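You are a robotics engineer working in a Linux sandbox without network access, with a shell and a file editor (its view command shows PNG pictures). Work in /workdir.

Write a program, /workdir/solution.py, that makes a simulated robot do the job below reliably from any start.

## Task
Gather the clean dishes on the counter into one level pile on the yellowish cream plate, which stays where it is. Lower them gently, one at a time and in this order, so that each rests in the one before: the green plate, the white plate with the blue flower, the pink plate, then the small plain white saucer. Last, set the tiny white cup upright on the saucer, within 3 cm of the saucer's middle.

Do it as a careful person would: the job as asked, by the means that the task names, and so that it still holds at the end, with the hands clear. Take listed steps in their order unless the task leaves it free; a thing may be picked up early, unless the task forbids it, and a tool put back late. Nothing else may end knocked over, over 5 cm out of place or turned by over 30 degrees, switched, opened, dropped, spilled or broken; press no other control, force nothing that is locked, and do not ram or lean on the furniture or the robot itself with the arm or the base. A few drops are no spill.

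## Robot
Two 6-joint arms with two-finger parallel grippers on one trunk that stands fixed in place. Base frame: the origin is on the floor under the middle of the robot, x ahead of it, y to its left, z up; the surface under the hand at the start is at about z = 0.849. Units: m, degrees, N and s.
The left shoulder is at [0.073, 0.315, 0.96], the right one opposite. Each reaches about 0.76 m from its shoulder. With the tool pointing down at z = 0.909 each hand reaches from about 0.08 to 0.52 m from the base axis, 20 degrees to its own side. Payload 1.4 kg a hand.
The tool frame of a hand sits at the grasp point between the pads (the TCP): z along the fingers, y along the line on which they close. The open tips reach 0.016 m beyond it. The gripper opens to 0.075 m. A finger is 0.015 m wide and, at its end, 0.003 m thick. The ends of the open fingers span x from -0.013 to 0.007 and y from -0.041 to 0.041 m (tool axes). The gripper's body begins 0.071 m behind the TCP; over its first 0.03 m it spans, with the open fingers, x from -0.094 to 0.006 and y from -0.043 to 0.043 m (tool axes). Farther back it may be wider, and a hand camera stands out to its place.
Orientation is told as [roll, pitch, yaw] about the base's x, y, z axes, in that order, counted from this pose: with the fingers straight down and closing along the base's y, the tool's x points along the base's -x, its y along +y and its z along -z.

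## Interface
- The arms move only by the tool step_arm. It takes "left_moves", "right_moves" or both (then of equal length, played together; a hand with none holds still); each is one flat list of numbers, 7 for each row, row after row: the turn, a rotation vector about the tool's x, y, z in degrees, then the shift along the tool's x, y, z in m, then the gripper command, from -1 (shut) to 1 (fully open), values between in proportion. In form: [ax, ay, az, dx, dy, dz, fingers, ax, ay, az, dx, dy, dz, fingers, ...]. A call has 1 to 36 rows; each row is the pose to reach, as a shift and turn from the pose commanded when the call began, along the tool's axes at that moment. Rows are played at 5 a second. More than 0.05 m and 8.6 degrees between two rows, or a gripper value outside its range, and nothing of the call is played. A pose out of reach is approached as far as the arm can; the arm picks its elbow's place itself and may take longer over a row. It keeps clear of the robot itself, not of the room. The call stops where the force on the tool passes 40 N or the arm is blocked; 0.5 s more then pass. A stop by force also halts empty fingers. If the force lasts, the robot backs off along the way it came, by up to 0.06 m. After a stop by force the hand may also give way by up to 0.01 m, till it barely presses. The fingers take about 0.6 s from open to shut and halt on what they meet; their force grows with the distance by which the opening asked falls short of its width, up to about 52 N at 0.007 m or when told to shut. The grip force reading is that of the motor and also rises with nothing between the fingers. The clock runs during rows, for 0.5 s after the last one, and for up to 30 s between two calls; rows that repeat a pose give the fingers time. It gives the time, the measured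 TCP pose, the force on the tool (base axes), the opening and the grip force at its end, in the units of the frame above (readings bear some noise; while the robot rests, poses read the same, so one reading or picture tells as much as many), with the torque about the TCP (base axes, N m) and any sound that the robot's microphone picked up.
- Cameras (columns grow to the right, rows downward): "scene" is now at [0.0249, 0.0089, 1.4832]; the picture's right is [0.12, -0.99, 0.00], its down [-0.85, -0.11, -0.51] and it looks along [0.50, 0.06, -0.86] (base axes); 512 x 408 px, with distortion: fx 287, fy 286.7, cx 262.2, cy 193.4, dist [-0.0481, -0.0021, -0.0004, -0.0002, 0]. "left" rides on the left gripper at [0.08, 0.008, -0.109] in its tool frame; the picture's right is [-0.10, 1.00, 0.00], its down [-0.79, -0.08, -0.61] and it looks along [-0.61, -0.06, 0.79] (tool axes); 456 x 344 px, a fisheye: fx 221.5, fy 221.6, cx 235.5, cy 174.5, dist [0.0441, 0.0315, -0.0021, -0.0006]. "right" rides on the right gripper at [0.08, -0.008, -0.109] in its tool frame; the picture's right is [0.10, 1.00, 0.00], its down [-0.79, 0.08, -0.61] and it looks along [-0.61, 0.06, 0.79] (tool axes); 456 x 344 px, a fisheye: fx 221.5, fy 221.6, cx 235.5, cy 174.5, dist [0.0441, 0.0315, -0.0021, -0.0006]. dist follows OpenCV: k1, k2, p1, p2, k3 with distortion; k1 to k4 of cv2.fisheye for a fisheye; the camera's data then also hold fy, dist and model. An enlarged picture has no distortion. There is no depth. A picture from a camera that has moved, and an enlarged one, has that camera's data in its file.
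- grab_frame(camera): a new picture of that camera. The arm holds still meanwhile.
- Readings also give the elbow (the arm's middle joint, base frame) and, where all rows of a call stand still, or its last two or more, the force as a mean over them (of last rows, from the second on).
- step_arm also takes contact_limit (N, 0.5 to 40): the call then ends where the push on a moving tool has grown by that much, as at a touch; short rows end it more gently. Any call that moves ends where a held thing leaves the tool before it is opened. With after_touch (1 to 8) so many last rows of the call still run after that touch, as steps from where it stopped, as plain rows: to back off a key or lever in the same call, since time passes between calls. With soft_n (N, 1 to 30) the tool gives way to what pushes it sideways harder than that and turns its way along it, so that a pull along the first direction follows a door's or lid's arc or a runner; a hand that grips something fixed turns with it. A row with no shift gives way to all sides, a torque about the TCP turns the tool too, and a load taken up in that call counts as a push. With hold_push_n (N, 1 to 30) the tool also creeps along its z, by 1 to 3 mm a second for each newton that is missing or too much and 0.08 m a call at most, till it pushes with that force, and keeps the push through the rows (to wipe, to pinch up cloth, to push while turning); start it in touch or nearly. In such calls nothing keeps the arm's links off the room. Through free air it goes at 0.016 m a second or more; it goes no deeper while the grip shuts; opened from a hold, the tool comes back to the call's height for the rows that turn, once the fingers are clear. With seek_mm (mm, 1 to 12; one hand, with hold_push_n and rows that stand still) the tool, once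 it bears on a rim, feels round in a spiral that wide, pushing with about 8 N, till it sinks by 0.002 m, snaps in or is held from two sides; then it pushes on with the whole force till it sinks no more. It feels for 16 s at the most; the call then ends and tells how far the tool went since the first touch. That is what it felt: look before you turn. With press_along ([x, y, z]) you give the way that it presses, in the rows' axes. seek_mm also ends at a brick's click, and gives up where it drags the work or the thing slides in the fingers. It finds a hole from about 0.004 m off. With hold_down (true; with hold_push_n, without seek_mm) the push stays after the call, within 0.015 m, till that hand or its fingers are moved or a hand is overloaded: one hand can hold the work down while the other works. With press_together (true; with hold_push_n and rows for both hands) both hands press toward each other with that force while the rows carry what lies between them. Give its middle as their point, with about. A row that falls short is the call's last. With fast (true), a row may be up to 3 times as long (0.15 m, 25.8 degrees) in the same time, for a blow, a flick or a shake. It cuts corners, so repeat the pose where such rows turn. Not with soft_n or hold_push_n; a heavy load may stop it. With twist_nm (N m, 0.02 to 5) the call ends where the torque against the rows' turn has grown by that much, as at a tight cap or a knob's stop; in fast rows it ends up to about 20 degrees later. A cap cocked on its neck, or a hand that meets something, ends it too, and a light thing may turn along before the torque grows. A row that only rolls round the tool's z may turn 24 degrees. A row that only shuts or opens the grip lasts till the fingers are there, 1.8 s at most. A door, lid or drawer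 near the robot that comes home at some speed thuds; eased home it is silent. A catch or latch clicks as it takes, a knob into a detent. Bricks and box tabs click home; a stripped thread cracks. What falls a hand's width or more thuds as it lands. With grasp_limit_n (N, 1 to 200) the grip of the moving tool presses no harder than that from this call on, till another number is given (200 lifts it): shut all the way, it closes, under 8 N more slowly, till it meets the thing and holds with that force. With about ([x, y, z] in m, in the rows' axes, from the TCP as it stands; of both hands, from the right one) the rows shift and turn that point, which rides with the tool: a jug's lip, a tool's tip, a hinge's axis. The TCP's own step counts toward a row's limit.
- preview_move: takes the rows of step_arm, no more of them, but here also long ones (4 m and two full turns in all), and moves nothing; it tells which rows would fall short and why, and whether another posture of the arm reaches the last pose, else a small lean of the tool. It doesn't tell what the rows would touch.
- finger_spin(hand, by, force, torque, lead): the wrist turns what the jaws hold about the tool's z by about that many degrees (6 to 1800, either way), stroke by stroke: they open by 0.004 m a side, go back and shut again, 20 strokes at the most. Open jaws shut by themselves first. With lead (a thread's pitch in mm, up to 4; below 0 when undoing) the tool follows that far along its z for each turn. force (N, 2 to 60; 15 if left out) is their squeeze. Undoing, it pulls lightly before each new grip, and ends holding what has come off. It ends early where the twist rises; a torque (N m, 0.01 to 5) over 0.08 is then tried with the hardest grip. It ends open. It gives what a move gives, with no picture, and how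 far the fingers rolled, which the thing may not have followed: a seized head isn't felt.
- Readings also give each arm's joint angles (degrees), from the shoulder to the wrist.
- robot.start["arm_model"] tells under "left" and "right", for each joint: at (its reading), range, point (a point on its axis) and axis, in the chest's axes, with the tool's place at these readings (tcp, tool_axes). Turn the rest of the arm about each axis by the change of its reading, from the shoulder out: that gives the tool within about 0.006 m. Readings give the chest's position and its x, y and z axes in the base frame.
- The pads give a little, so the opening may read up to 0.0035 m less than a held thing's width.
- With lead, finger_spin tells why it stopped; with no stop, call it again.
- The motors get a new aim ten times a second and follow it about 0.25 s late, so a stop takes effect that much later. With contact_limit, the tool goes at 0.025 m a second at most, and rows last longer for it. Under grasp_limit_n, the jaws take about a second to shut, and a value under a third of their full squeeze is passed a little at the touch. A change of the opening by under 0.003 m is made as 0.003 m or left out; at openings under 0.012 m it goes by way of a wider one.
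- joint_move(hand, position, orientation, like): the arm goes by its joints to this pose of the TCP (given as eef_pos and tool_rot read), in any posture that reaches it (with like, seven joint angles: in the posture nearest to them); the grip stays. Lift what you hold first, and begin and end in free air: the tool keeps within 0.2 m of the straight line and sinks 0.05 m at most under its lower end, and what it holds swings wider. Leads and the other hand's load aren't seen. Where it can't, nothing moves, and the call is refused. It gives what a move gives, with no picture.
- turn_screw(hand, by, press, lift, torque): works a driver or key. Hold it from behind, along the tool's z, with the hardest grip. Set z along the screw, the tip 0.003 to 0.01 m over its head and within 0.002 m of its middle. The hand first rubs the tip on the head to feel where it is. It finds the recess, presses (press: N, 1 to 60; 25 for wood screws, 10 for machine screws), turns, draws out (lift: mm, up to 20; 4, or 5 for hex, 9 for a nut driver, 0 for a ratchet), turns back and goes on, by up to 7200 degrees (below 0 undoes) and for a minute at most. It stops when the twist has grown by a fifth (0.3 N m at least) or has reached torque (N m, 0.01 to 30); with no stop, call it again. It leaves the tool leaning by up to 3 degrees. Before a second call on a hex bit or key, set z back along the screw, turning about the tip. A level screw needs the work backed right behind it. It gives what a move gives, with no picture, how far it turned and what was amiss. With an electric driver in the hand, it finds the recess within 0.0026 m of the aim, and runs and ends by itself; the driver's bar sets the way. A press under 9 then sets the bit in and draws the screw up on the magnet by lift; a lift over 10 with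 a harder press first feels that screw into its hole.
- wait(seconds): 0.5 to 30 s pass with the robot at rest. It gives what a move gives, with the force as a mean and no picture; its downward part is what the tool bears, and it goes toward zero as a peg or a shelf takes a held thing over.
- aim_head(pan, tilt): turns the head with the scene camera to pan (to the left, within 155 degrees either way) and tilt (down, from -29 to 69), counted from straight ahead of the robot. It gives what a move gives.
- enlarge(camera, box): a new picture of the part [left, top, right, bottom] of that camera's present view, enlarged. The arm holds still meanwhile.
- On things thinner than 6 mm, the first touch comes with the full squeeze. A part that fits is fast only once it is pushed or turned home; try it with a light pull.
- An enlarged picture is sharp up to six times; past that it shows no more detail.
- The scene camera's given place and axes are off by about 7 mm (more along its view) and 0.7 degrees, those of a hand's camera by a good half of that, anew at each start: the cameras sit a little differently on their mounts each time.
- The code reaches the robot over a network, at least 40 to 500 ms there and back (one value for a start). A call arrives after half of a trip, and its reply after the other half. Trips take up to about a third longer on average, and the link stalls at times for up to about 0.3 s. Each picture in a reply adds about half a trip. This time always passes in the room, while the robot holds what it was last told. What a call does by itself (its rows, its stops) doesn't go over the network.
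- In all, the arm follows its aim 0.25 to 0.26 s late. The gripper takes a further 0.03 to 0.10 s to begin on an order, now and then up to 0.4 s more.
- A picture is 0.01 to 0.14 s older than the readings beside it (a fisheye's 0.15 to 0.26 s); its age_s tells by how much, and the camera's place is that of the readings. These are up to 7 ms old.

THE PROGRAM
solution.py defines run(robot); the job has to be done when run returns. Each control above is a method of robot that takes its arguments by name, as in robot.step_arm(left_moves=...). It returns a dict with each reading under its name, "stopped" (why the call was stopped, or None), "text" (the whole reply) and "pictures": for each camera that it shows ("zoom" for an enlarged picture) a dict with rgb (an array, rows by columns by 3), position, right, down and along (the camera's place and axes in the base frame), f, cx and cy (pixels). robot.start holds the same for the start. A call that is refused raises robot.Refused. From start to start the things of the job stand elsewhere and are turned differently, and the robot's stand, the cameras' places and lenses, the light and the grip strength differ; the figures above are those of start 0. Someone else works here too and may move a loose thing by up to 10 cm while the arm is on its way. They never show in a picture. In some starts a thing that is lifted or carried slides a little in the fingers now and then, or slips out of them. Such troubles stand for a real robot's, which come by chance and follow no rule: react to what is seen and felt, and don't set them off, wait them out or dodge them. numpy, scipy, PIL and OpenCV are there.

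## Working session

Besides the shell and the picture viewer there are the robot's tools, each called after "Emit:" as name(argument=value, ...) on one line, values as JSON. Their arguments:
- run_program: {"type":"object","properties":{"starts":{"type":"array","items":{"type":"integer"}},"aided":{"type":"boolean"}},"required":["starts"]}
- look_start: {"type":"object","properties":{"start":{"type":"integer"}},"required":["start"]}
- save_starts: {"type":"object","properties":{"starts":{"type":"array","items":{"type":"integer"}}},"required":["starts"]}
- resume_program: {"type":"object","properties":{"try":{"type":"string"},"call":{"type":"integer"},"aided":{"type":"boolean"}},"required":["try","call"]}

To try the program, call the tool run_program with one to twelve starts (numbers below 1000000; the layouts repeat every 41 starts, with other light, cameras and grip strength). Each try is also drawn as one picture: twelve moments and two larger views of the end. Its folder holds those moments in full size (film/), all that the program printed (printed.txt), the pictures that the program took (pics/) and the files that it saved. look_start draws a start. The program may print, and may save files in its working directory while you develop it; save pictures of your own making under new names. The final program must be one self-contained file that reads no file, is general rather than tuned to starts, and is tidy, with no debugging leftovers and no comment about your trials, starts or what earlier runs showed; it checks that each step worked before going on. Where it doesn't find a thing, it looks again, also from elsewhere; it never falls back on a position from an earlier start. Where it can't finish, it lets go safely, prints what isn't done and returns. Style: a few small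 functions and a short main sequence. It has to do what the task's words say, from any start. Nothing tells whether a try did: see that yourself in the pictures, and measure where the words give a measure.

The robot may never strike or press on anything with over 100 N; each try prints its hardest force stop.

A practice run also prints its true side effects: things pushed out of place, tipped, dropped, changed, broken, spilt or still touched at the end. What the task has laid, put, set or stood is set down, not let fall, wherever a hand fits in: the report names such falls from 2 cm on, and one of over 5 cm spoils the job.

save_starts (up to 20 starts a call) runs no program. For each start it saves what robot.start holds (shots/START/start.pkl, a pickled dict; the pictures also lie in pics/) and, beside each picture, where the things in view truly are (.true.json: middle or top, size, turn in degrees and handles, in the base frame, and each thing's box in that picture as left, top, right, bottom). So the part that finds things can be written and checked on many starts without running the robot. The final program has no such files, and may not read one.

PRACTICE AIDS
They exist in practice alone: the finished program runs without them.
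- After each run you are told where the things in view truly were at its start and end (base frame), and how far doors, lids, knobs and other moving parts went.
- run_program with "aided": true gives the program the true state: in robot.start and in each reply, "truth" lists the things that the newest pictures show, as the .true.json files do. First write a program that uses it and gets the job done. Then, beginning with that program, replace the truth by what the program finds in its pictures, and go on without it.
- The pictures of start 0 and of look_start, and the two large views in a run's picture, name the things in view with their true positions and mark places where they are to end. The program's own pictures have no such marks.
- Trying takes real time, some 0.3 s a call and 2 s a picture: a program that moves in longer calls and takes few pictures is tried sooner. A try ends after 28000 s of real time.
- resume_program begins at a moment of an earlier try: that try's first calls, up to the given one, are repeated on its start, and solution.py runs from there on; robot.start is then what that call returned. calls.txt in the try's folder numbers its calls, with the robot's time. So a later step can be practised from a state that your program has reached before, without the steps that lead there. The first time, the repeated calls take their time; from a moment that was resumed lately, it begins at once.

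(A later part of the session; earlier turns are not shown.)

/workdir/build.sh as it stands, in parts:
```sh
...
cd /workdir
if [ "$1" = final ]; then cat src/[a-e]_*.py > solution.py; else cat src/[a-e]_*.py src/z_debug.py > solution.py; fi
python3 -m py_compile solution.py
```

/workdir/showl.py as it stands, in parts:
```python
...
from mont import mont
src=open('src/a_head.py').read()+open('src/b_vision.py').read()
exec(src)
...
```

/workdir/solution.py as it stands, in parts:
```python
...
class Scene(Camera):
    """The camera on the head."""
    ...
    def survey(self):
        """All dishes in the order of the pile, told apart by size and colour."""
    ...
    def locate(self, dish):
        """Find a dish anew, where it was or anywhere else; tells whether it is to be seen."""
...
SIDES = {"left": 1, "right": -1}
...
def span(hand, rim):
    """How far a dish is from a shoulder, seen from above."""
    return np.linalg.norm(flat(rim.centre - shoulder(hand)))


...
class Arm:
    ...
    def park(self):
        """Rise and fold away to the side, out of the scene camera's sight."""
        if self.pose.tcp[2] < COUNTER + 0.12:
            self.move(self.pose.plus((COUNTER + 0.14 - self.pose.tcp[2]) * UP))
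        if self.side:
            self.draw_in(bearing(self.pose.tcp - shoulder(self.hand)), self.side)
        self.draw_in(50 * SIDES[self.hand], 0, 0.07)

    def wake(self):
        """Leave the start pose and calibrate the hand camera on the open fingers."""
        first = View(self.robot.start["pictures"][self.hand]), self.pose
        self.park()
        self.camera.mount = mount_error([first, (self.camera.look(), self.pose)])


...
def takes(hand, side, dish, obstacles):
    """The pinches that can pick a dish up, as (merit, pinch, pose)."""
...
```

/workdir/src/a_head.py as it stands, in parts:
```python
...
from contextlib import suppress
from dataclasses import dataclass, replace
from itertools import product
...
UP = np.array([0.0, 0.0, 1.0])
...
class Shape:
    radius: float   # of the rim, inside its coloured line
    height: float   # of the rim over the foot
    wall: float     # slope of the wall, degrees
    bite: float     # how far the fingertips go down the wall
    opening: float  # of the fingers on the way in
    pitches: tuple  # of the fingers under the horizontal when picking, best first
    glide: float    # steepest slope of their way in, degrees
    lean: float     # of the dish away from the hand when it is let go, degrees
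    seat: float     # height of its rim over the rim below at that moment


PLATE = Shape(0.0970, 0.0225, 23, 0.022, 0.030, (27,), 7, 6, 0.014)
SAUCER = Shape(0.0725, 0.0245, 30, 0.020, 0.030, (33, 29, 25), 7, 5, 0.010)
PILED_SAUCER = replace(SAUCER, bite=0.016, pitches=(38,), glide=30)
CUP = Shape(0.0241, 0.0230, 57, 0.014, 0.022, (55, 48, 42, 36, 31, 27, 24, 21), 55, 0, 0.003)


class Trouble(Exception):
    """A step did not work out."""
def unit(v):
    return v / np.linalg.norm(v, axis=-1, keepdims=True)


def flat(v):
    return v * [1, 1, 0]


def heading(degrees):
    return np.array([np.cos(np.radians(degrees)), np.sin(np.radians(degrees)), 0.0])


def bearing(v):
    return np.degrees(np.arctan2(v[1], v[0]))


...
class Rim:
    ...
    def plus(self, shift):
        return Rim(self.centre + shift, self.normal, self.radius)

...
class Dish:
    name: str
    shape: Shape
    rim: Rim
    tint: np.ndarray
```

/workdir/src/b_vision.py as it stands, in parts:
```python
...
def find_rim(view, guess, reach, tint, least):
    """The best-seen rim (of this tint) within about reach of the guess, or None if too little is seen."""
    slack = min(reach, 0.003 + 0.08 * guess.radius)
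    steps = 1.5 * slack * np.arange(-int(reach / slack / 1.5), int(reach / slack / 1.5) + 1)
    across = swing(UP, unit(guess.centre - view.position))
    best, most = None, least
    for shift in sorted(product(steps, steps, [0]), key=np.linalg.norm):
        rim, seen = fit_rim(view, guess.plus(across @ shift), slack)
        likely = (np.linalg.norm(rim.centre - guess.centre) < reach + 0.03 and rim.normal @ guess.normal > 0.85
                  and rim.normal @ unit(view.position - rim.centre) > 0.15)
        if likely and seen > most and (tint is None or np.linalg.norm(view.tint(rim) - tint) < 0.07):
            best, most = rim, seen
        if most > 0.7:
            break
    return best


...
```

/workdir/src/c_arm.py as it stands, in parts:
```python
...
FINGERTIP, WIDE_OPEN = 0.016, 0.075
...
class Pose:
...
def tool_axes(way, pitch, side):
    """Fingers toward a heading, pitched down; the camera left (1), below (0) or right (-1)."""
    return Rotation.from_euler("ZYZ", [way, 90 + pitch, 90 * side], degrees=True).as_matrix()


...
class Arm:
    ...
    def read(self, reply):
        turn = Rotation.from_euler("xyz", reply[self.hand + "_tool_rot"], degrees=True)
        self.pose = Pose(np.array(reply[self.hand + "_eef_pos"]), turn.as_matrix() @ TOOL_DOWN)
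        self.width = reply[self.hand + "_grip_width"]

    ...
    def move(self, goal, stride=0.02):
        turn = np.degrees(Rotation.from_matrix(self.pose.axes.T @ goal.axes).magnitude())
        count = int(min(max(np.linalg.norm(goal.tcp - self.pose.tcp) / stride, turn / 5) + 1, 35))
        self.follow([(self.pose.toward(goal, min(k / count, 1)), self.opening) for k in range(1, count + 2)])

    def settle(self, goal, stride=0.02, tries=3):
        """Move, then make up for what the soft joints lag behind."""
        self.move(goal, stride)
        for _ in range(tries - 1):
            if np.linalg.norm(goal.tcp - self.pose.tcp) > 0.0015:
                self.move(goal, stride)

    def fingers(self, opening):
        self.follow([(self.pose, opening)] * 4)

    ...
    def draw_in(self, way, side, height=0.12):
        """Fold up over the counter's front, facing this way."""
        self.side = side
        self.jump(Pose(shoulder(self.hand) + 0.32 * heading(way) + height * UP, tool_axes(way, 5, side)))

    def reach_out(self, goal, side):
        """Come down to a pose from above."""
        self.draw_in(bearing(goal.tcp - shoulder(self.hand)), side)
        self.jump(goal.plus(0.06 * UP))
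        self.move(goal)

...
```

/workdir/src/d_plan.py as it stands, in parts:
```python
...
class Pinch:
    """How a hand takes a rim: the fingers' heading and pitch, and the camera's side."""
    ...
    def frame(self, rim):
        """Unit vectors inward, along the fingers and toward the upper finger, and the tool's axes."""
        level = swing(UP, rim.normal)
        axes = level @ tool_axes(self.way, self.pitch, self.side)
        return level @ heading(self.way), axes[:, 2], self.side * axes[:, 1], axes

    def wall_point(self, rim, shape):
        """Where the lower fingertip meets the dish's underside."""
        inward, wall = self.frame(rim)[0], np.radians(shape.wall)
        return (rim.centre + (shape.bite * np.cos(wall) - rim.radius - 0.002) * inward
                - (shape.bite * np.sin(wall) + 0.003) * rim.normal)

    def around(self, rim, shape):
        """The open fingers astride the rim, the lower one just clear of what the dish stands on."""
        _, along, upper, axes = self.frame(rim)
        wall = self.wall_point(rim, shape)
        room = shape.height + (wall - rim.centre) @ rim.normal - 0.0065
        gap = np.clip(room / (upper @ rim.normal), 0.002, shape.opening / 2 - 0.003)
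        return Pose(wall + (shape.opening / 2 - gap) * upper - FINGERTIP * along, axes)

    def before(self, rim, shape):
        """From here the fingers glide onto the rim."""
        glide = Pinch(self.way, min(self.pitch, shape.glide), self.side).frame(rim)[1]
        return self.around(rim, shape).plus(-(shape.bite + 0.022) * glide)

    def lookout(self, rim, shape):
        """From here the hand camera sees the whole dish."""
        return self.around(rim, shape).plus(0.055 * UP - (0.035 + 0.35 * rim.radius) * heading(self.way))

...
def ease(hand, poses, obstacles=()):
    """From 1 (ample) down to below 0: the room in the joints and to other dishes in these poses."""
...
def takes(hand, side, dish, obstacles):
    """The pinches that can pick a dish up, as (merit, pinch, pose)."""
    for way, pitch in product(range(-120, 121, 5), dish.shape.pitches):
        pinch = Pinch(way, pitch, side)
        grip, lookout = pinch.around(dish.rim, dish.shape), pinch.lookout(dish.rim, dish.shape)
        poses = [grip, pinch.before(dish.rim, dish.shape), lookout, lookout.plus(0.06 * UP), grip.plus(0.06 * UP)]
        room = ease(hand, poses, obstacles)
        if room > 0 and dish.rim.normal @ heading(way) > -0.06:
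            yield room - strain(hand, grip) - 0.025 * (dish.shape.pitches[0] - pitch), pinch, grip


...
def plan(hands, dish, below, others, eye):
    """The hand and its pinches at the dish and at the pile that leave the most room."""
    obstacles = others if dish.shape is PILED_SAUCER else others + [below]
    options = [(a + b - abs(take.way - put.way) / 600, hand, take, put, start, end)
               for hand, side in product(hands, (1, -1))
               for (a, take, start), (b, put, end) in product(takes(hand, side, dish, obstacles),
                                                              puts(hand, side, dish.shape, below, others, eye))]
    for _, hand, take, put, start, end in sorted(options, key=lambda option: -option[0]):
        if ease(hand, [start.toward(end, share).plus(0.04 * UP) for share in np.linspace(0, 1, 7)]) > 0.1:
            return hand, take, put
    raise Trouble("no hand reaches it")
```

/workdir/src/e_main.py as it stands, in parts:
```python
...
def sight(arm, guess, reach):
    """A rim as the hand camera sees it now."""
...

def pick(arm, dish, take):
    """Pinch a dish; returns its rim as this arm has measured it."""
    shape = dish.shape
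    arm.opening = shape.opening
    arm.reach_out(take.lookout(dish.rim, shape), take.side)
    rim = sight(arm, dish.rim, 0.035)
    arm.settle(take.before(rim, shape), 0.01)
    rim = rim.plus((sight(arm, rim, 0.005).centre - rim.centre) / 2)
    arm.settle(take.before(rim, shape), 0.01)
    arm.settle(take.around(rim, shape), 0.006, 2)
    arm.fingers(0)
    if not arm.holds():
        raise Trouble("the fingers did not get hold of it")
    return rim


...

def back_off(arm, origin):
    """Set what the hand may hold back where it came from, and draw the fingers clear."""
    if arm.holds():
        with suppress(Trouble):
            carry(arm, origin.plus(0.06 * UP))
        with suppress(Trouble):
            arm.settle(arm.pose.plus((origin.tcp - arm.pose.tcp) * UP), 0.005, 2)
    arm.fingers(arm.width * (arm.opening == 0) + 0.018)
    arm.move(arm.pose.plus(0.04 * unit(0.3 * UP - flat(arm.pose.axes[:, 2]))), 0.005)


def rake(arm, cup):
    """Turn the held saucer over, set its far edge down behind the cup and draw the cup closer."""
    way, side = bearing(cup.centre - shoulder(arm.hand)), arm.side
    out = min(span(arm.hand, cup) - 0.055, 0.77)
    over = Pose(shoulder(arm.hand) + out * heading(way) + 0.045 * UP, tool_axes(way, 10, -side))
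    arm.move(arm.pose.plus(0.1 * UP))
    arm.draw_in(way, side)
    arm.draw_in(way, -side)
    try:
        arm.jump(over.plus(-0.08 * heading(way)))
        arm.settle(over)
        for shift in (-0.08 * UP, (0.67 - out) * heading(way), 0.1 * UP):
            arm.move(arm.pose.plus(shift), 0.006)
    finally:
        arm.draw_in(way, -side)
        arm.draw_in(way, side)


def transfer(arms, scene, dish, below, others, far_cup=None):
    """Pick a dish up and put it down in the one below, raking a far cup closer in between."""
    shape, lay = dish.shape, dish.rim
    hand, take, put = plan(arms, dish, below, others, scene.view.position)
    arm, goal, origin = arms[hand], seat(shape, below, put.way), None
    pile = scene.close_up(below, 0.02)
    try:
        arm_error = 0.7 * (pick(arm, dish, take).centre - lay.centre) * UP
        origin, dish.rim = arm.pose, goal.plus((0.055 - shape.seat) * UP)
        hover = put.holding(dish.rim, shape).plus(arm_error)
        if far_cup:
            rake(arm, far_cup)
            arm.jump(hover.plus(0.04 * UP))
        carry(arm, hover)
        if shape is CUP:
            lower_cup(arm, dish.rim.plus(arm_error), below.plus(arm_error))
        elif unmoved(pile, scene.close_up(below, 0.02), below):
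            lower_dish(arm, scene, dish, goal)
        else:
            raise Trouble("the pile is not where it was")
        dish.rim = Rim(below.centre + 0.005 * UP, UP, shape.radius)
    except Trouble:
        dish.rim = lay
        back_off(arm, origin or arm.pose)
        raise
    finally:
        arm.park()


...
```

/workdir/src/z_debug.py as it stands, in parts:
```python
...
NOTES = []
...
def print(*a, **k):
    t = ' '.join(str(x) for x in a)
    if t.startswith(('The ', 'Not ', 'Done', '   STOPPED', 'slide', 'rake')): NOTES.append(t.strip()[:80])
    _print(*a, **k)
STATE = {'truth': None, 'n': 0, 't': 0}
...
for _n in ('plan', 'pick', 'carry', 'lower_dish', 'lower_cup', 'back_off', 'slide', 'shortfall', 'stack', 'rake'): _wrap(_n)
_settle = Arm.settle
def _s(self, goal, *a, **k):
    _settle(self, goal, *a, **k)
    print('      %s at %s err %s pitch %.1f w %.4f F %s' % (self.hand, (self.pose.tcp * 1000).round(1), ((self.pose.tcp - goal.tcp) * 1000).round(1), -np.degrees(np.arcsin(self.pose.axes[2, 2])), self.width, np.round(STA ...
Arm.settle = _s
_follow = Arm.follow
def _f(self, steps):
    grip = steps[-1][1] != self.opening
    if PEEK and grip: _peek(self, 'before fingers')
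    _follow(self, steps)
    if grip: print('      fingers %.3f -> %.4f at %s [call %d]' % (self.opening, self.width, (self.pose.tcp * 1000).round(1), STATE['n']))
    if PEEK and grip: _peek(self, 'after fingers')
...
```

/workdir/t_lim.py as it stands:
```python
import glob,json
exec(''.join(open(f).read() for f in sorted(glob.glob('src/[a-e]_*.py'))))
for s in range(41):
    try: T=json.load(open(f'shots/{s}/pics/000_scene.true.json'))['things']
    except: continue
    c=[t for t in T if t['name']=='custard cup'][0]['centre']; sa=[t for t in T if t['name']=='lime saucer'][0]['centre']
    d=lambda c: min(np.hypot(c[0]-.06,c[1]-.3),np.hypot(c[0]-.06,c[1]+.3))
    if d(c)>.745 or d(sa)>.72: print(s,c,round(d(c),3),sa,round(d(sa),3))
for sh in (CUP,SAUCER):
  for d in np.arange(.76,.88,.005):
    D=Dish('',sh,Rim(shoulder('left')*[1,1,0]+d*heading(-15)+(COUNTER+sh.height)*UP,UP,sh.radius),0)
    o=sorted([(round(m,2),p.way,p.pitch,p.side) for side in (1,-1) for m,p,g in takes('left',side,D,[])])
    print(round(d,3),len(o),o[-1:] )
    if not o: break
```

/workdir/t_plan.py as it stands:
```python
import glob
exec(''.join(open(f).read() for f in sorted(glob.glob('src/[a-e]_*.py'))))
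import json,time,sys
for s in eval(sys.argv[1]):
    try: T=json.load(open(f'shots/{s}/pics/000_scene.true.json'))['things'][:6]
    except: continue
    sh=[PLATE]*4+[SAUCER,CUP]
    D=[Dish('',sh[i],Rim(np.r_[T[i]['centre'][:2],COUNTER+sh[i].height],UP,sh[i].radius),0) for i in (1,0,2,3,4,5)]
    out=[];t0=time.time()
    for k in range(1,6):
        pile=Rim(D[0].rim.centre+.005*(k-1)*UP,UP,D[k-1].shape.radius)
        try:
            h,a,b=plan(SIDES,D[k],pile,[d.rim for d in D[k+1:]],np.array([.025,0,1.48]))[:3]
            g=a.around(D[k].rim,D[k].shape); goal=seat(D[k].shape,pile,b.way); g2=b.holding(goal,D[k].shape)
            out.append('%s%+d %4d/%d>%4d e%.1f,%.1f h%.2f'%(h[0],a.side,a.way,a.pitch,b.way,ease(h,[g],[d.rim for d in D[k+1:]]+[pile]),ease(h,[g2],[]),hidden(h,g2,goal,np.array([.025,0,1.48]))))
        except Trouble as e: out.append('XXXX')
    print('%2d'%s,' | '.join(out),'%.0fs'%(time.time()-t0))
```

```bash
cd /workdir && python3 - <<'EOF'
def sub(f,a,b):
    s=open(f).read(); assert s.count(a)==1,(f,a,s.count(a)); open(f,'w').write(s.replace(a,b))
f='src/a_head.py'
sub(f,'import dataclass, replace','import dataclass, field, replace')
sub(f,'''    glide: float    # steepest slope of their way in, degrees
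''','''    glide: float    # steepest slope of their way in, degrees
    lowest: float   # height of the lower fingertip over the foot at its end
''')
sub(f,'''PLATE = Shape(0.0970, 0.0225, 23, 0.022, 0.030, (27,), 7, 6, 0.014)
SAUCER = Shape(0.0725, 0.0245, 30, 0.020, 0.030, (33, 29, 25), 7, 5, 0.010)
PILED_SAUCER = replace(SAUCER, bite=0.016, pitches=(38,), glide=30)
CUP = Shape(0.0241, 0.0230, 57, 0.014, 0.022, (55, 48, 42, 36, 31, 27, 24, 21), 55, 0, 0.003)
''','''PLATE = Shape(0.0970, 0.0225, 23, 0.021, 0.030, (27,), 16, 0.009, 6, 0.014)
SAUCER = Shape(0.0725, 0.0245, 30, 0.020, 0.030, (33, 29, 25), 20, 0.009, 5, 0.010)
PILED_SAUCER = replace(SAUCER, bite=0.017, pitches=(39,), glide=39)
CUP = Shape(0.0241, 0.0230, 57, 0.013, 0.026, (55, 48, 42, 36, 31, 27, 24, 21), 55, 0.004, 0, 0.003)
''')
sub(f,'''    tint: np.ndarray
''','''    tint: np.ndarray
    tried: list = field(default_factory=list)
''')
f='src/b_vision.py'
sub(f,'''        likely = (np.linalg.norm(rim.centre - guess.centre) < reach + 0.03 and rim.normal @ guess.normal > 0.85
                  and rim.normal @ unit(view.position - rim.centre) > 0.15)
''','''        # A flat view fits as well to the rim's mirror image, which would be seen from below.
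        back = unit(view.position - rim.centre)
        rim.normal = rim.normal - 2 * min(rim.normal @ back, 0) * back
        likely = (np.linalg.norm(rim.centre - guess.centre) < reach + 0.03
                  and rim.normal @ guess.normal > 0.85 and rim.normal @ back > 0.08)
''')
f='src/d_plan.py'
sub(f,'''        """The open fingers astride the rim, the lower one just clear of what the dish stands on."""
        _, along, upper, axes = self.frame(rim)
        wall = self.wall_point(rim, shape)
        room = shape.height + (wall - rim.centre) @ rim.normal - 0.0065
        gap = np.clip(room / (upper @ rim.normal), 0.002, shape.opening / 2 - 0.003)
        return Pose(wall + (shape.opening / 2 - gap) * upper - FINGERTIP * along, axes)

    def before(self, rim, shape):
        """From here the fingers glide onto the rim."""
        glide = Pinch(self.way, min(self.pitch, shape.glide), self.side).frame(rim)[1]
        return self.around(rim, shape).plus(-(shape.bite + 0.022) * glide)
''','''        """The open fingers astride the rim, as evenly as the room under the dish allows."""
        inward, along, upper, axes = self.frame(rim)
        wall = self.wall_point(rim, shape)
        even = shape.opening / 2 - (rim.centre - rim.radius * inward - wall) @ upper
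        room = (shape.height + (wall - rim.centre) @ rim.normal - shape.lowest) / (upper @ rim.normal)
        return Pose(wall + (shape.opening / 2 - min(even, room)) * upper - FINGERTIP * along, axes)

    def before(self, rim, shape, ahead):
        """On the glide onto the rim, with the fingertips about this far from it."""
        glide = Pinch(self.way, min(self.pitch, shape.glide), self.side).frame(rim)[1]
        return self.around(rim, shape).plus(-(shape.bite + ahead) * glide)
''')
sub(f,'plus(0.055 * UP - (0.035 + 0.35 * rim.radius) * heading(self.way))','plus(0.06 * UP - (0.045 + 0.3 * rim.radius) * heading(self.way))')
sub(f,'''        poses = [grip, pinch.before(dish.rim, dish.shape), lookout, lookout.plus(0.06 * UP), grip.plus(0.06 * UP)]
        room = ease(hand, poses, obstacles)
''','''        room = ease(hand, [lookout.plus(0.06 * UP), lookout, pinch.before(dish.rim, dish.shape, 0.03),
                           grip, grip.plus(0.06 * UP)], obstacles)
''')
sub(f,'''    """The hand and its pinches at the dish and at the pile that leave the most room."""''','''    """The hand and its pinches at the dish and at the pile that leave the most room; untried ones first."""''')
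sub(f,'''    options = [(a + b - abs(take.way - put.way) / 600, hand, take, put, start, end)
''','''    options = [(a + b - abs(take.way - put.way) / 600 - 0.15 * dish.tried.count((hand, side)),
                hand, take, put, start, end)
''')
sub(f,'''            return hand, take, put
''','''            dish.tried.append((hand, take.side))
            return hand, take, put
''')
f='src/e_main.py'
sub(f,'''def pick(arm, dish, take):
    """Pinch a dish; returns its rim as this arm has measured it."""
    shape = dish.shape
    arm.opening = shape.opening
    arm.reach_out(take.lookout(dish.rim, shape), take.side)
    rim = sight(arm, dish.rim, 0.035)
    arm.settle(take.before(rim, shape), 0.01)
    rim = rim.plus((sight(arm, rim, 0.005).centre - rim.centre) / 2)
    arm.settle(take.before(rim, shape), 0.01)
    arm.settle(take.around(rim, shape), 0.006, 2)
    arm.fingers(0)
''','''def realign(arm, rim):
    """A rim, shifted across the line of sight to where it is seen; a flat view is poor in depth."""
    shift, ray = sight(arm, rim, 0.008).centre - rim.centre, unit(rim.centre - arm.camera.view.position)
    return rim.plus(shift - 0.8 * (shift @ ray) * ray)


def pick(arm, dish, take):
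    """Pinch a dish; returns its rim as this arm has measured it."""
    shape = dish.shape
    arm.opening = shape.opening
    arm.reach_out(take.lookout(dish.rim, shape), take.side)
    rim = sight(arm, dish.rim, 0.045)
    # Short moves that all lead forward: a joint that turns back sticks for a while.
    for ahead in (0.034, 0.024, 0.014, 0.005):
        goal = take.before(rim, shape, ahead)
        arm.move(goal, 0.008)
        if ahead > 0.02:
            rim = realign(arm, rim)
    if abs((goal.tcp - arm.pose.tcp) @ goal.axes[:, 1]) > 0.006:
        raise Trouble("the fingers are not in line with its rim")
    for share in (0.4, 1):
        arm.move(take.before(rim, shape, -share * shape.bite), 0.005)
    arm.fingers(0)
''')
sub(f,'def back_off(arm, origin):','def back_off(arm, shape, origin):')
sub(f,'''    arm.fingers(arm.width * (arm.opening == 0) + 0.018)
    arm.move(arm.pose.plus(0.04 * unit(0.3 * UP - flat(arm.pose.axes[:, 2]))), 0.005)
''','''    if arm.opening == 0 and arm.width > 0.0007:
        arm.fingers(arm.width + 0.018)
    along_wall = tool_axes(bearing(arm.pose.axes[:, 2]), shape.wall, 0)[:, 2]
    arm.move(arm.pose.plus(-0.04 * along_wall), 0.005)
''')
sub(f,'back_off(arm, origin or arm.pose)','back_off(arm, shape, origin or arm.pose)')
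sub(f,'''    arm.draw_in(way, side)
    arm.draw_in(way, -side)
    try:
''','''    for roll in (side, 0, -side):
        arm.draw_in(way, roll)
    try:
''')
sub(f,'''        arm.draw_in(way, -side)
        arm.draw_in(way, side)
''','''        for roll in (-side, 0, side):
            arm.draw_in(way, roll)
''')
f='src/z_debug.py'
sub(f,'''_settle = Arm.settle
def _s(self, goal, *a, **k):
    _settle(self, goal, *a, **k)
    print(''','''_settle = Arm.settle
_move = Arm.move
def _m(self, goal, *a, **k):
    _move(self, goal, *a, **k)
    if STATE.get('step') in ('pick', 'rake'): _at(self, goal)
Arm.move = _m
def _s(self, goal, *a, **k):
    _settle(self, goal, *a, **k)
    _at(self, goal)
def _at(self, goal):
    print(''')
EOF
./build.sh && python3 t_plan.py "range(41)" | grep -c XXXX; python3 t_lim.py | sed -n 12,22p
```

```text
0
0.76 66 [(np.float64(-0.15), -10, 27, -1)]
0.765 50 [(np.float64(-0.15), -10, 27, -1)]
0.77 46 [(np.float64(-0.23), -10, 24, -1)]
0.775 32 [(np.float64(-0.25), -5, 24, -1)]
0.78 20 [(np.float64(-0.31), -10, 21, -1)]
0.785 8 [(np.float64(-0.53), -5, 21, -1)]
0.79 4 [(np.float64(-1.09), -5, 21, -1)]
0.795 0 []
0.76 62 [(np.float64(0.57), -10, 33, -1)]
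0.765 58 [(np.float64(0.57), -10, 33, -1)]
0.77 58 [(np.float64(0.57), -10, 33, -1)]
```

```bash
cd /workdir && cat > src/x_cup.py <<'EOF'

def _run(robot):
    arms, scene = {hand: Arm(robot, hand) for hand in SIDES}, Scene(robot)
    for arm in arms.values(): arm.wake()
    dishes = scene.survey(); cup = dishes[5]; res = []
    for k in range(5):
        if not scene.locate(cup): res.append('LOST'); break
        O = [(m - 0.4 * cup.tried.count((h, s)) + 0.15 * np.random.random(), h, p) for h in SIDES for s in (1, -1) for m, p, g in takes(h, s, cup, [d.rim for d in dishes[:5]])]
        if not O: res.append('FAR'); break
        _, hand, take = max(O, key=lambda o: o[0]); cup.tried.append((hand, take.side)); arm = arms[hand]
        print('   ', hand, take, span(hand, cup.rim))
        origin = None
        try:
            pick(arm, cup, take); origin = arm.pose
            res.append('ok%d/%.0f' % (take.pitch, span(hand, cup.rim) * 100))
        except Trouble as t: res.append('FAIL%d %s' % (take.pitch, str(t)[:30]))
        back_off(arm, CUP, origin or arm.pose); arm.park()
    NOTES.append(' '.join(res))
EOF
cat src/[a-e]_*.py src/z_debug.py src/x_cup.py > solution.py && python3 -m py_compile solution.py
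```

```text
(no output)
```

Emit:
run_program(starts=[4,8,19,21,30,2,27,23], aided=true)

```text
start 4: the program ran to its end; ended at 87 s after 63 calls; force stops 0; side effects: none; picture: runs/013_start4/film.png
truly, at the start (base frame, m): melamine plate middle [0.422, 0.431, 0.861], turned 100.0 degrees; melamine plate middle [0.422, 0.146, 0.861], turned 41.0 degrees; melamine plate middle [0.428, -0.113, 0.861], turned -87.0 degrees; melamine plate middle [0.46, -0.33, 0.861], turned 0.0 degrees; lime saucer middle [0.689, 0.339, 0.861], turned -75.0 degrees; custard cup middle [0.766, 0.091, 0.861], turned 87.0 degrees; hot water pot switch middle [0.605, -0.542, 0.879], turned to -10.0 degrees (shut -10.0, open 10.0)
truly, at the end (base frame, m): melamine plate middle [0.422, 0.431, 0.861], turned 100.0 degrees; melamine plate middle [0.422, 0.146, 0.861], turned 41.0 degrees; melamine plate middle [0.428, -0.113, 0.861], turned -87.0 degrees; melamine plate middle [0.46, -0.33, 0.861], turned 0.0 degrees; lime saucer middle [0.689, 0.339, 0.861], turned -75.0 degrees; custard cup middle [0.83, 0.041, 0.861], turned 84.0 degrees; water jug middle [0.461, -0.764, 0.934], turned 140.0 degrees; hot water pot switch middle [0.605, -0.542, 0.879], turned to -10.0 degrees (shut -10.0, open 10.0)
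truly, parts that move: hot water pot switch turns from -10 (shut) to 10 (open) degrees: -10 at the start, -10 to -10 on the way, -10 at the end
                                                                                                                                                                                                                                                                                                                                                                                                                                                                                                                                                                                                                                                                                                                                                                                                                                                                                                                                                                                                                                                                                                                                                                                                                                                                                                                                                                                                                                                                                                                                                                                                                                                                                                                                                                                                                                                                                                                                                                                                                                                                                                                                                                                                                                                                                                                                               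                                                                                                                                                                                              
SUMMARY ok36/74 FAIL31 a dish is not where it was FAR

start 8: the program ran to its end; ended at 125 s after 108 calls; force stops 0; side effects: none; picture: runs/013_start8/film.png
truly, at the start (base frame, m): melamine plate middle [0.524, 0.39, 0.861], turned 110.0 degrees; melamine plate middle [0.448, 0.137, 0.861], turned -94.0 degrees; melamine plate middle [0.51, -0.1, 0.861], turned 0.0 degrees; melamine plate middle [0.561, -0.317, 0.861], turned -178.0 degrees; lime saucer middle [0.758, 0.168, 0.861], turned -23.0 degrees; custard cup middle [0.8, -0.06, 0.861], turned 2.0 degrees; hot water pot switch middle [0.655, -0.542, 0.879], turned to -10.0 degrees (shut -10.0, open 10.0); hot water pot middle [0.73, -0.56, 0.974], turned -90.0 degrees
truly, at the end (base frame, m): melamine plate middle [0.524, 0.39, 0.861], turned 110.0 degrees; melamine plate middle [0.448, 0.137, 0.861], turned -94.0 degrees; melamine plate middle [0.509, -0.101, 0.861], turned 0.0 degrees; melamine plate middle [0.561, -0.317, 0.861], turned -178.0 degrees; lime saucer middle [0.758, 0.168, 0.861], turned -23.0 degrees; custard cup middle [0.8, -0.06, 0.861], turned 2.0 degrees; water jug middle [0.511, -0.764, 0.934], turned 140.0 degrees; hot water pot switch middle [0.655, -0.542, 0.879], turned to -10.0 degrees (shut -10.0, open 10.0)
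truly, parts that move: hot water pot switch turns from -10 (shut) to 10 (open) degrees: -10 at the start, -10 to -10 on the way, -10 at the end
                                                                                                                                                                                                                                                                                                                                                                                                                                                                                                                                                                                                                                                                                                                                                                                                                                                                                                                                                                                                                                                                                                                                                                                                                                                                                                                                                                                                                                                                                                                                                                                                                                                                                                                                                                                                                                                                                                                                                                                                                                                                                                                                                                                                                                                                                                                                               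                                              
SUMMARY FAIL24 the fingers are not in line wi FAIL21 the fingers are not in line wi FAIL24 the fingers are not in line wi FAIL21 the fingers are not in line wi FAIL24 the fingers are not in line wi

start 19: the program ran to its end; ended at 130 s after 105 calls; force stops 0; side effects: none; picture: runs/013_start19/film.png
truly, at the start (base frame, m): melamine plate middle [0.431, 0.412, 0.861], turned 111.0 degrees; melamine plate middle [0.414, 0.166, 0.861], turned -5.0 degrees; melamine plate middle [0.421, -0.093, 0.861], turned 0.0 degrees; melamine plate middle [0.512, -0.338, 0.861], turned 173.0 degrees; lime saucer middle [0.697, 0.331, 0.861], turned 89.0 degrees; custard cup middle [0.797, 0.095, 0.861], turned 80.0 degrees; hot water pot switch middle [0.605, -0.542, 0.879], turned to -10.0 degrees (shut -10.0, open 10.0); hot water pot middle [0.68, -0.56, 0.974], turned -90.0 degrees
truly, at the end (base frame, m): melamine plate middle [0.431, 0.412, 0.861], turned 111.0 degrees; melamine plate middle [0.414, 0.166, 0.861], turned -5.0 degrees; melamine plate middle [0.421, -0.093, 0.861], turned 0.0 degrees; melamine plate middle [0.512, -0.338, 0.861], turned 173.0 degrees; lime saucer middle [0.697, 0.331, 0.861], turned 89.0 degrees; custard cup middle [0.839, 0.078, 0.861], turned 89.0 degrees; water jug middle [0.461, -0.764, 0.934], turned 140.0 degrees; hot water pot switch middle [0.605, -0.542, 0.879], turned to -10.0 degrees (shut -10.0, open 10.0)
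truly, parts that move: hot water pot switch turns from -10 (shut) to 10 (open) degrees: -10 at the start, -10 to -10 on the way, -10 at the end; hot water pot lid turns from 0 (shut) to 80 (open) degrees: -0 at the start, -0 to -0 on the way, -0 at the end; hot water pump plate slides from 0 (shut) to 22 (open) mm: -0 at the start, -0 to -0 on the way, -0 at the end
                                                                                                                                                                                                                                                                                                                                                                                                                                                                                                                                                                                                                                                                                                                                                                                                                                                                                                                                                                                                                                                                                                                                                                                                                                                                                                                                                                                                                                                                                                                                                                                                                                                                                                                                                                                                                                                                                                                                                                                                                                                                                                              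                                                                                                                                                                                                                                                                                                                                                                                                                   
SUMMARY ok31/75 ok24/77 FAIL21 the fingers did not get hold o FAR

start 21: the program ran to its end; ended at 173 s after 158 calls; force stops 0; side effects: none; picture: runs/013_start21/film.png
truly, at the start (base frame, m): melamine plate middle [0.469, 0.447, 0.861], turned 173.0 degrees; melamine plate middle [0.472, 0.194, 0.861], turned -110.0 degrees; melamine plate middle [0.529, -0.053, 0.861], turned -90.0 degrees; melamine plate middle [0.464, -0.28, 0.861], turned 1.0 degrees; lime saucer middle [0.745, 0.298, 0.861], turned -130.0 degrees; custard cup middle [0.673, 0.099, 0.861], turned -27.0 degrees; hot water pot switch middle [0.655, -0.492, 0.879], turned to -10.0 degrees (shut -10.0, open 10.0)
truly, at the end (base frame, m): melamine plate middle [0.469, 0.447, 0.861], turned 173.0 degrees; melamine plate middle [0.472, 0.194, 0.861], turned -110.0 degrees; melamine plate middle [0.529, -0.053, 0.861], turned -90.0 degrees; melamine plate middle [0.464, -0.28, 0.861], turned 1.0 degrees; lime saucer middle [0.745, 0.298, 0.861], turned -130.0 degrees; custard cup middle [0.629, 0.061, 0.861], turned -15.0 degrees; water jug middle [0.511, -0.714, 0.934], turned 140.0 degrees; hot water pot switch middle [0.655, -0.492, 0.879], turned to -10.0 degrees (shut -10.0, open 10.0); mango piece middle [0.494, -0.884, 0.865], turned -90.0 degrees
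truly, parts that move: hot water pot switch turns from -10 (shut) to 10 (open) degrees: -10 at the start, -10 to -10 on the way, -10 at the end
                                                                                                                                                                                                                                                                                                                                                                                                                                                                                                                                                                                                                                                                                                                                                                                                                                                                                                                                                                                                                                                                                                                                                                                                                                                                                                                                                                                                                                                                                                                                                                                                                                                                                                                                                                                                                                                                                                                                                                                                                                                                                                                                                                                                                                                                                                                                               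                                                                                                                                                                          
SUMMARY ok55/64 FAIL55 a dish is not where it was ok55/62 ok55/61 ok55/61

start 30: the program ran to its end; ended at 192 s after 179 calls; force stops 0; side effects: none; picture: runs/013_start30/film.png
truly, at the start (base frame, m): melamine plate middle [0.543, 0.371, 0.861], turned 87.0 degrees; melamine plate middle [0.515, 0.143, 0.861], turned -172.0 degrees; melamine plate middle [0.512, -0.109, 0.861], turned 2.0 degrees; melamine plate middle [0.521, -0.344, 0.861], turned 91.0 degrees; lime saucer middle [0.838, 0.251, 0.861], turned 158.0 degrees; custard cup middle [0.674, -0.003, 0.861], turned -158.0 degrees; hot water pot switch middle [0.705, -0.542, 0.879], turned to -10.0 degrees (shut -10.0, open 10.0)
truly, at the end (base frame, m): melamine plate middle [0.543, 0.371, 0.861], turned 87.0 degrees; melamine plate middle [0.515, 0.143, 0.861], turned -172.0 degrees; melamine plate middle [0.512, -0.109, 0.861], turned 2.0 degrees; melamine plate middle [0.521, -0.344, 0.861], turned 91.0 degrees; lime saucer middle [0.838, 0.251, 0.861], turned 158.0 degrees; custard cup middle [0.675, -0.004, 0.861], turned -171.0 degrees; water jug middle [0.561, -0.764, 0.934], turned 140.0 degrees
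truly, parts that move: hot water pot switch turns from -10 (shut) to 10 (open) degrees: -10 at the start, -10 to -10 on the way, -10 at the end
                                                                                                                                                                                                                                                                                                                                                                                                                                                                                                                                                                                                                                                                                                                                                                                                                                                                                                                                                                                                                                                                                                                                                                                                                                                                                                                                                                                                                                                                                                                                                                                                                                                                                                                                                                                                                                                                                                                                                                                                                                                                                                                                                                                                                                                                                                                                               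                                                                                                                                                                                                    
SUMMARY ok55/66 ok55/66 ok48/67 ok55/66 ok48/67

start 2: the program ran to its end; ended at 51 s after 49 calls; force stops 0; side effects: none; picture: runs/013_start2/film.png
truly, at the start (base frame, m): melamine plate middle [0.458, 0.503, 0.861], turned 29.0 degrees; melamine plate middle [0.489, 0.208, 0.861], turned -5.0 degrees; melamine plate middle [0.484, -0.05, 0.861], turned 18.0 degrees; melamine plate middle [0.529, -0.296, 0.861], turned 177.0 degrees; lime saucer middle [0.694, 0.43, 0.861], turned -1.0 degrees; custard cup middle [0.792, 0.035, 0.861], turned -67.0 degrees; hot water pot switch middle [0.655, -0.492, 0.879], turned to -10.0 degrees (shut -10.0, open 10.0); hot water pot middle [0.73, -0.51, 0.974], turned -90.0 degrees; water jug middle [0.511, -0.714, 0.934], turned 140.0 degrees
truly, at the end (base frame, m): melamine plate middle [0.458, 0.503, 0.861], turned 29.0 degrees; melamine plate middle [0.489, 0.208, 0.861], turned -5.0 degrees; melamine plate middle [0.484, -0.05, 0.861], turned 18.0 degrees; melamine plate middle [0.529, -0.296, 0.861], turned 177.0 degrees; lime saucer middle [0.694, 0.43, 0.861], turned -1.0 degrees; custard cup middle [0.807, 0.023, 0.861], turned -49.0 degrees; water jug middle [0.511, -0.714, 0.934], turned 140.0 degrees; hot water pot switch middle [0.655, -0.492, 0.879], turned to -10.0 degrees (shut -10.0, open 10.0); mango piece middle [0.494, -0.884, 0.865], turned -90.0 degrees
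truly, parts that move: hot water pot switch turns from -10 (shut) to 10 (open) degrees: -10 at the start, -10 to -10 on the way, -10 at the end; hot water pot lid turns from 0 (shut) to 80 (open) degrees: -0 at the start, -0 to -0 on the way, -0 at the end; hot water pump plate slides from 0 (shut) to 22 (open) mm: -0 at the start, -0 to -0 on the way, -0 at the end
                                                                                                                                                                                                                                                                                                                                                                                                                                                                                                                                                                                                                                                                                                                                                                                                                                                                                                                                                                                                                                                                                                                                                                                                                                                                                                                                                                                                                                                                                                                                                                                                                                                                                                                                                                                                                                                                                                                                                                                                                                                                                                              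                                                                                                                                                                                                                                                                                                                                                                                                                                                                 
SUMMARY ok21/78 FAR

start 27: the program ran to its end; ended at 49 s after 48 calls; force stops 0; side effects: none; picture: runs/013_start27/film.png
truly, at the start (base frame, m): melamine plate middle [0.562, 0.446, 0.861], turned 163.0 degrees; melamine plate middle [0.491, 0.145, 0.861], turned -103.0 degrees; melamine plate middle [0.456, -0.111, 0.861], turned 4.0 degrees; melamine plate middle [0.473, -0.445, 0.861], turned 175.0 degrees; lime saucer middle [0.713, 0.169, 0.861], turned -170.0 degrees; custard cup middle [0.799, -0.053, 0.861], turned 9.0 degrees; hot water pot switch middle [0.655, -0.592, 0.879], turned to -10.0 degrees (shut -10.0, open 10.0)
truly, at the end (base frame, m): melamine plate middle [0.562, 0.446, 0.861], turned 163.0 degrees; melamine plate middle [0.491, 0.145, 0.861], turned -103.0 degrees; melamine plate middle [0.456, -0.111, 0.861], turned 4.0 degrees; melamine plate middle [0.473, -0.445, 0.861], turned 175.0 degrees; lime saucer middle [0.713, 0.169, 0.861], turned -170.0 degrees; custard cup middle [0.812, -0.048, 0.861], turned 7.0 degrees; water jug middle [0.511, -0.814, 0.934], turned 140.0 degrees; hot water pot switch middle [0.655, -0.592, 0.879], turned to -10.0 degrees (shut -10.0, open 10.0)
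truly, parts that move: hot water pot switch turns from -10 (shut) to 10 (open) degrees: -10 at the start, -10 to -10 on the way, -10 at the end
                                                                                                                                                                                                                                                                                                                                                                                                                                                                                                                                                                                                                                                                                                                                                                                                                                                                                                                                                                                                                                                                                                                                                                                                                                                                                                                                                                                                                                                                                                                                                                                                                                                                                                                                                                                                                                                                                                                                                                                                                                                                                                                                                                                                                                                                                                                                               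                                                                                                                                                                                                                                
SUMMARY ok21/79 FAR

start 23: the program ran to its end; ended at 200 s after 179 calls; force stops 0; side effects: none; picture: runs/013_start23/film.png
truly, at the start (base frame, m): melamine plate middle [0.445, 0.4, 0.861], turned 29.0 degrees; melamine plate middle [0.395, 0.136, 0.861], turned -174.0 degrees; melamine plate middle [0.432, -0.158, 0.861], turned 73.0 degrees; melamine plate middle [0.509, -0.394, 0.861], turned 1.0 degrees; lime saucer middle [0.692, 0.305, 0.861], turned -3.0 degrees; custard cup middle [0.612, 0.047, 0.861], turned -109.0 degrees; hot water pot switch middle [0.605, -0.592, 0.879], turned to -10.0 degrees (shut -10.0, open 10.0); hot water pot middle [0.68, -0.61, 0.974], turned -90.0 degrees
truly, at the end (base frame, m): melamine plate middle [0.445, 0.4, 0.861], turned 29.0 degrees; melamine plate middle [0.395, 0.136, 0.861], turned -174.0 degrees; melamine plate middle [0.432, -0.158, 0.861], turned 73.0 degrees; melamine plate middle [0.509, -0.394, 0.861], turned 1.0 degrees; lime saucer middle [0.692, 0.305, 0.861], turned -3.0 degrees; custard cup middle [0.623, 0.044, 0.861], turned -97.0 degrees; water jug middle [0.461, -0.814, 0.934], turned 140.0 degrees; hot water pot switch middle [0.605, -0.592, 0.879], turned to -10.0 degrees (shut -10.0, open 10.0); hot water pot middle [0.68, -0.61, 0.974], turned -90.0 degrees
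truly, parts that move: hot water pot switch turns from -10 (shut) to 10 (open) degrees: -10 at the start, -10 to -10 on the way, -10 at the end; drainer cover turns from 0 (shut) to 112 (open) degrees: -0 at the start, -0 to -0 on the way, -0 at the end
                                                                                                                                                                                                                                                                                                                                                                                                                                                                                                                                                                                                                                                                                                                                                                                                                                                                                                                                                                                                                                                                                                                                                                                                                                                                                                                                                                                                                                                                                                                                                                                                                                                                                                                                                                                                                                                                                                                                                                                                                                                                                                                                                                                                                                 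                                                                                                                                                                                                                                                                                                                  
SUMMARY ok55/61 ok55/61 ok55/66 ok55/66 ok55/61
```

```bash
cd /workdir && wc -l src/*.py && ls runs | tail -30
```

```text
  102 src/a_head.py
  240 src/b_vision.py
  137 src/c_arm.py
  143 src/d_plan.py
  209 src/e_main.py
   18 src/x_cup.py
   29 src/x_exp.py
   36 src/x_fric.py
  117 src/z_debug.py
 1031 total
010_start15
010_start16
010_start4
010_start6
010_start7
010_start8
011_start17
011_start18
011_start19
011_start2
011_start20
011_start21
011_start22
011_start23
011_start27
011_start30
011_start4
011_start8
012_start10
012_start19
012_start30
012_start4
013_start19
013_start2
013_start21
013_start23
013_start27
013_start30
013_start4
013_start8
```

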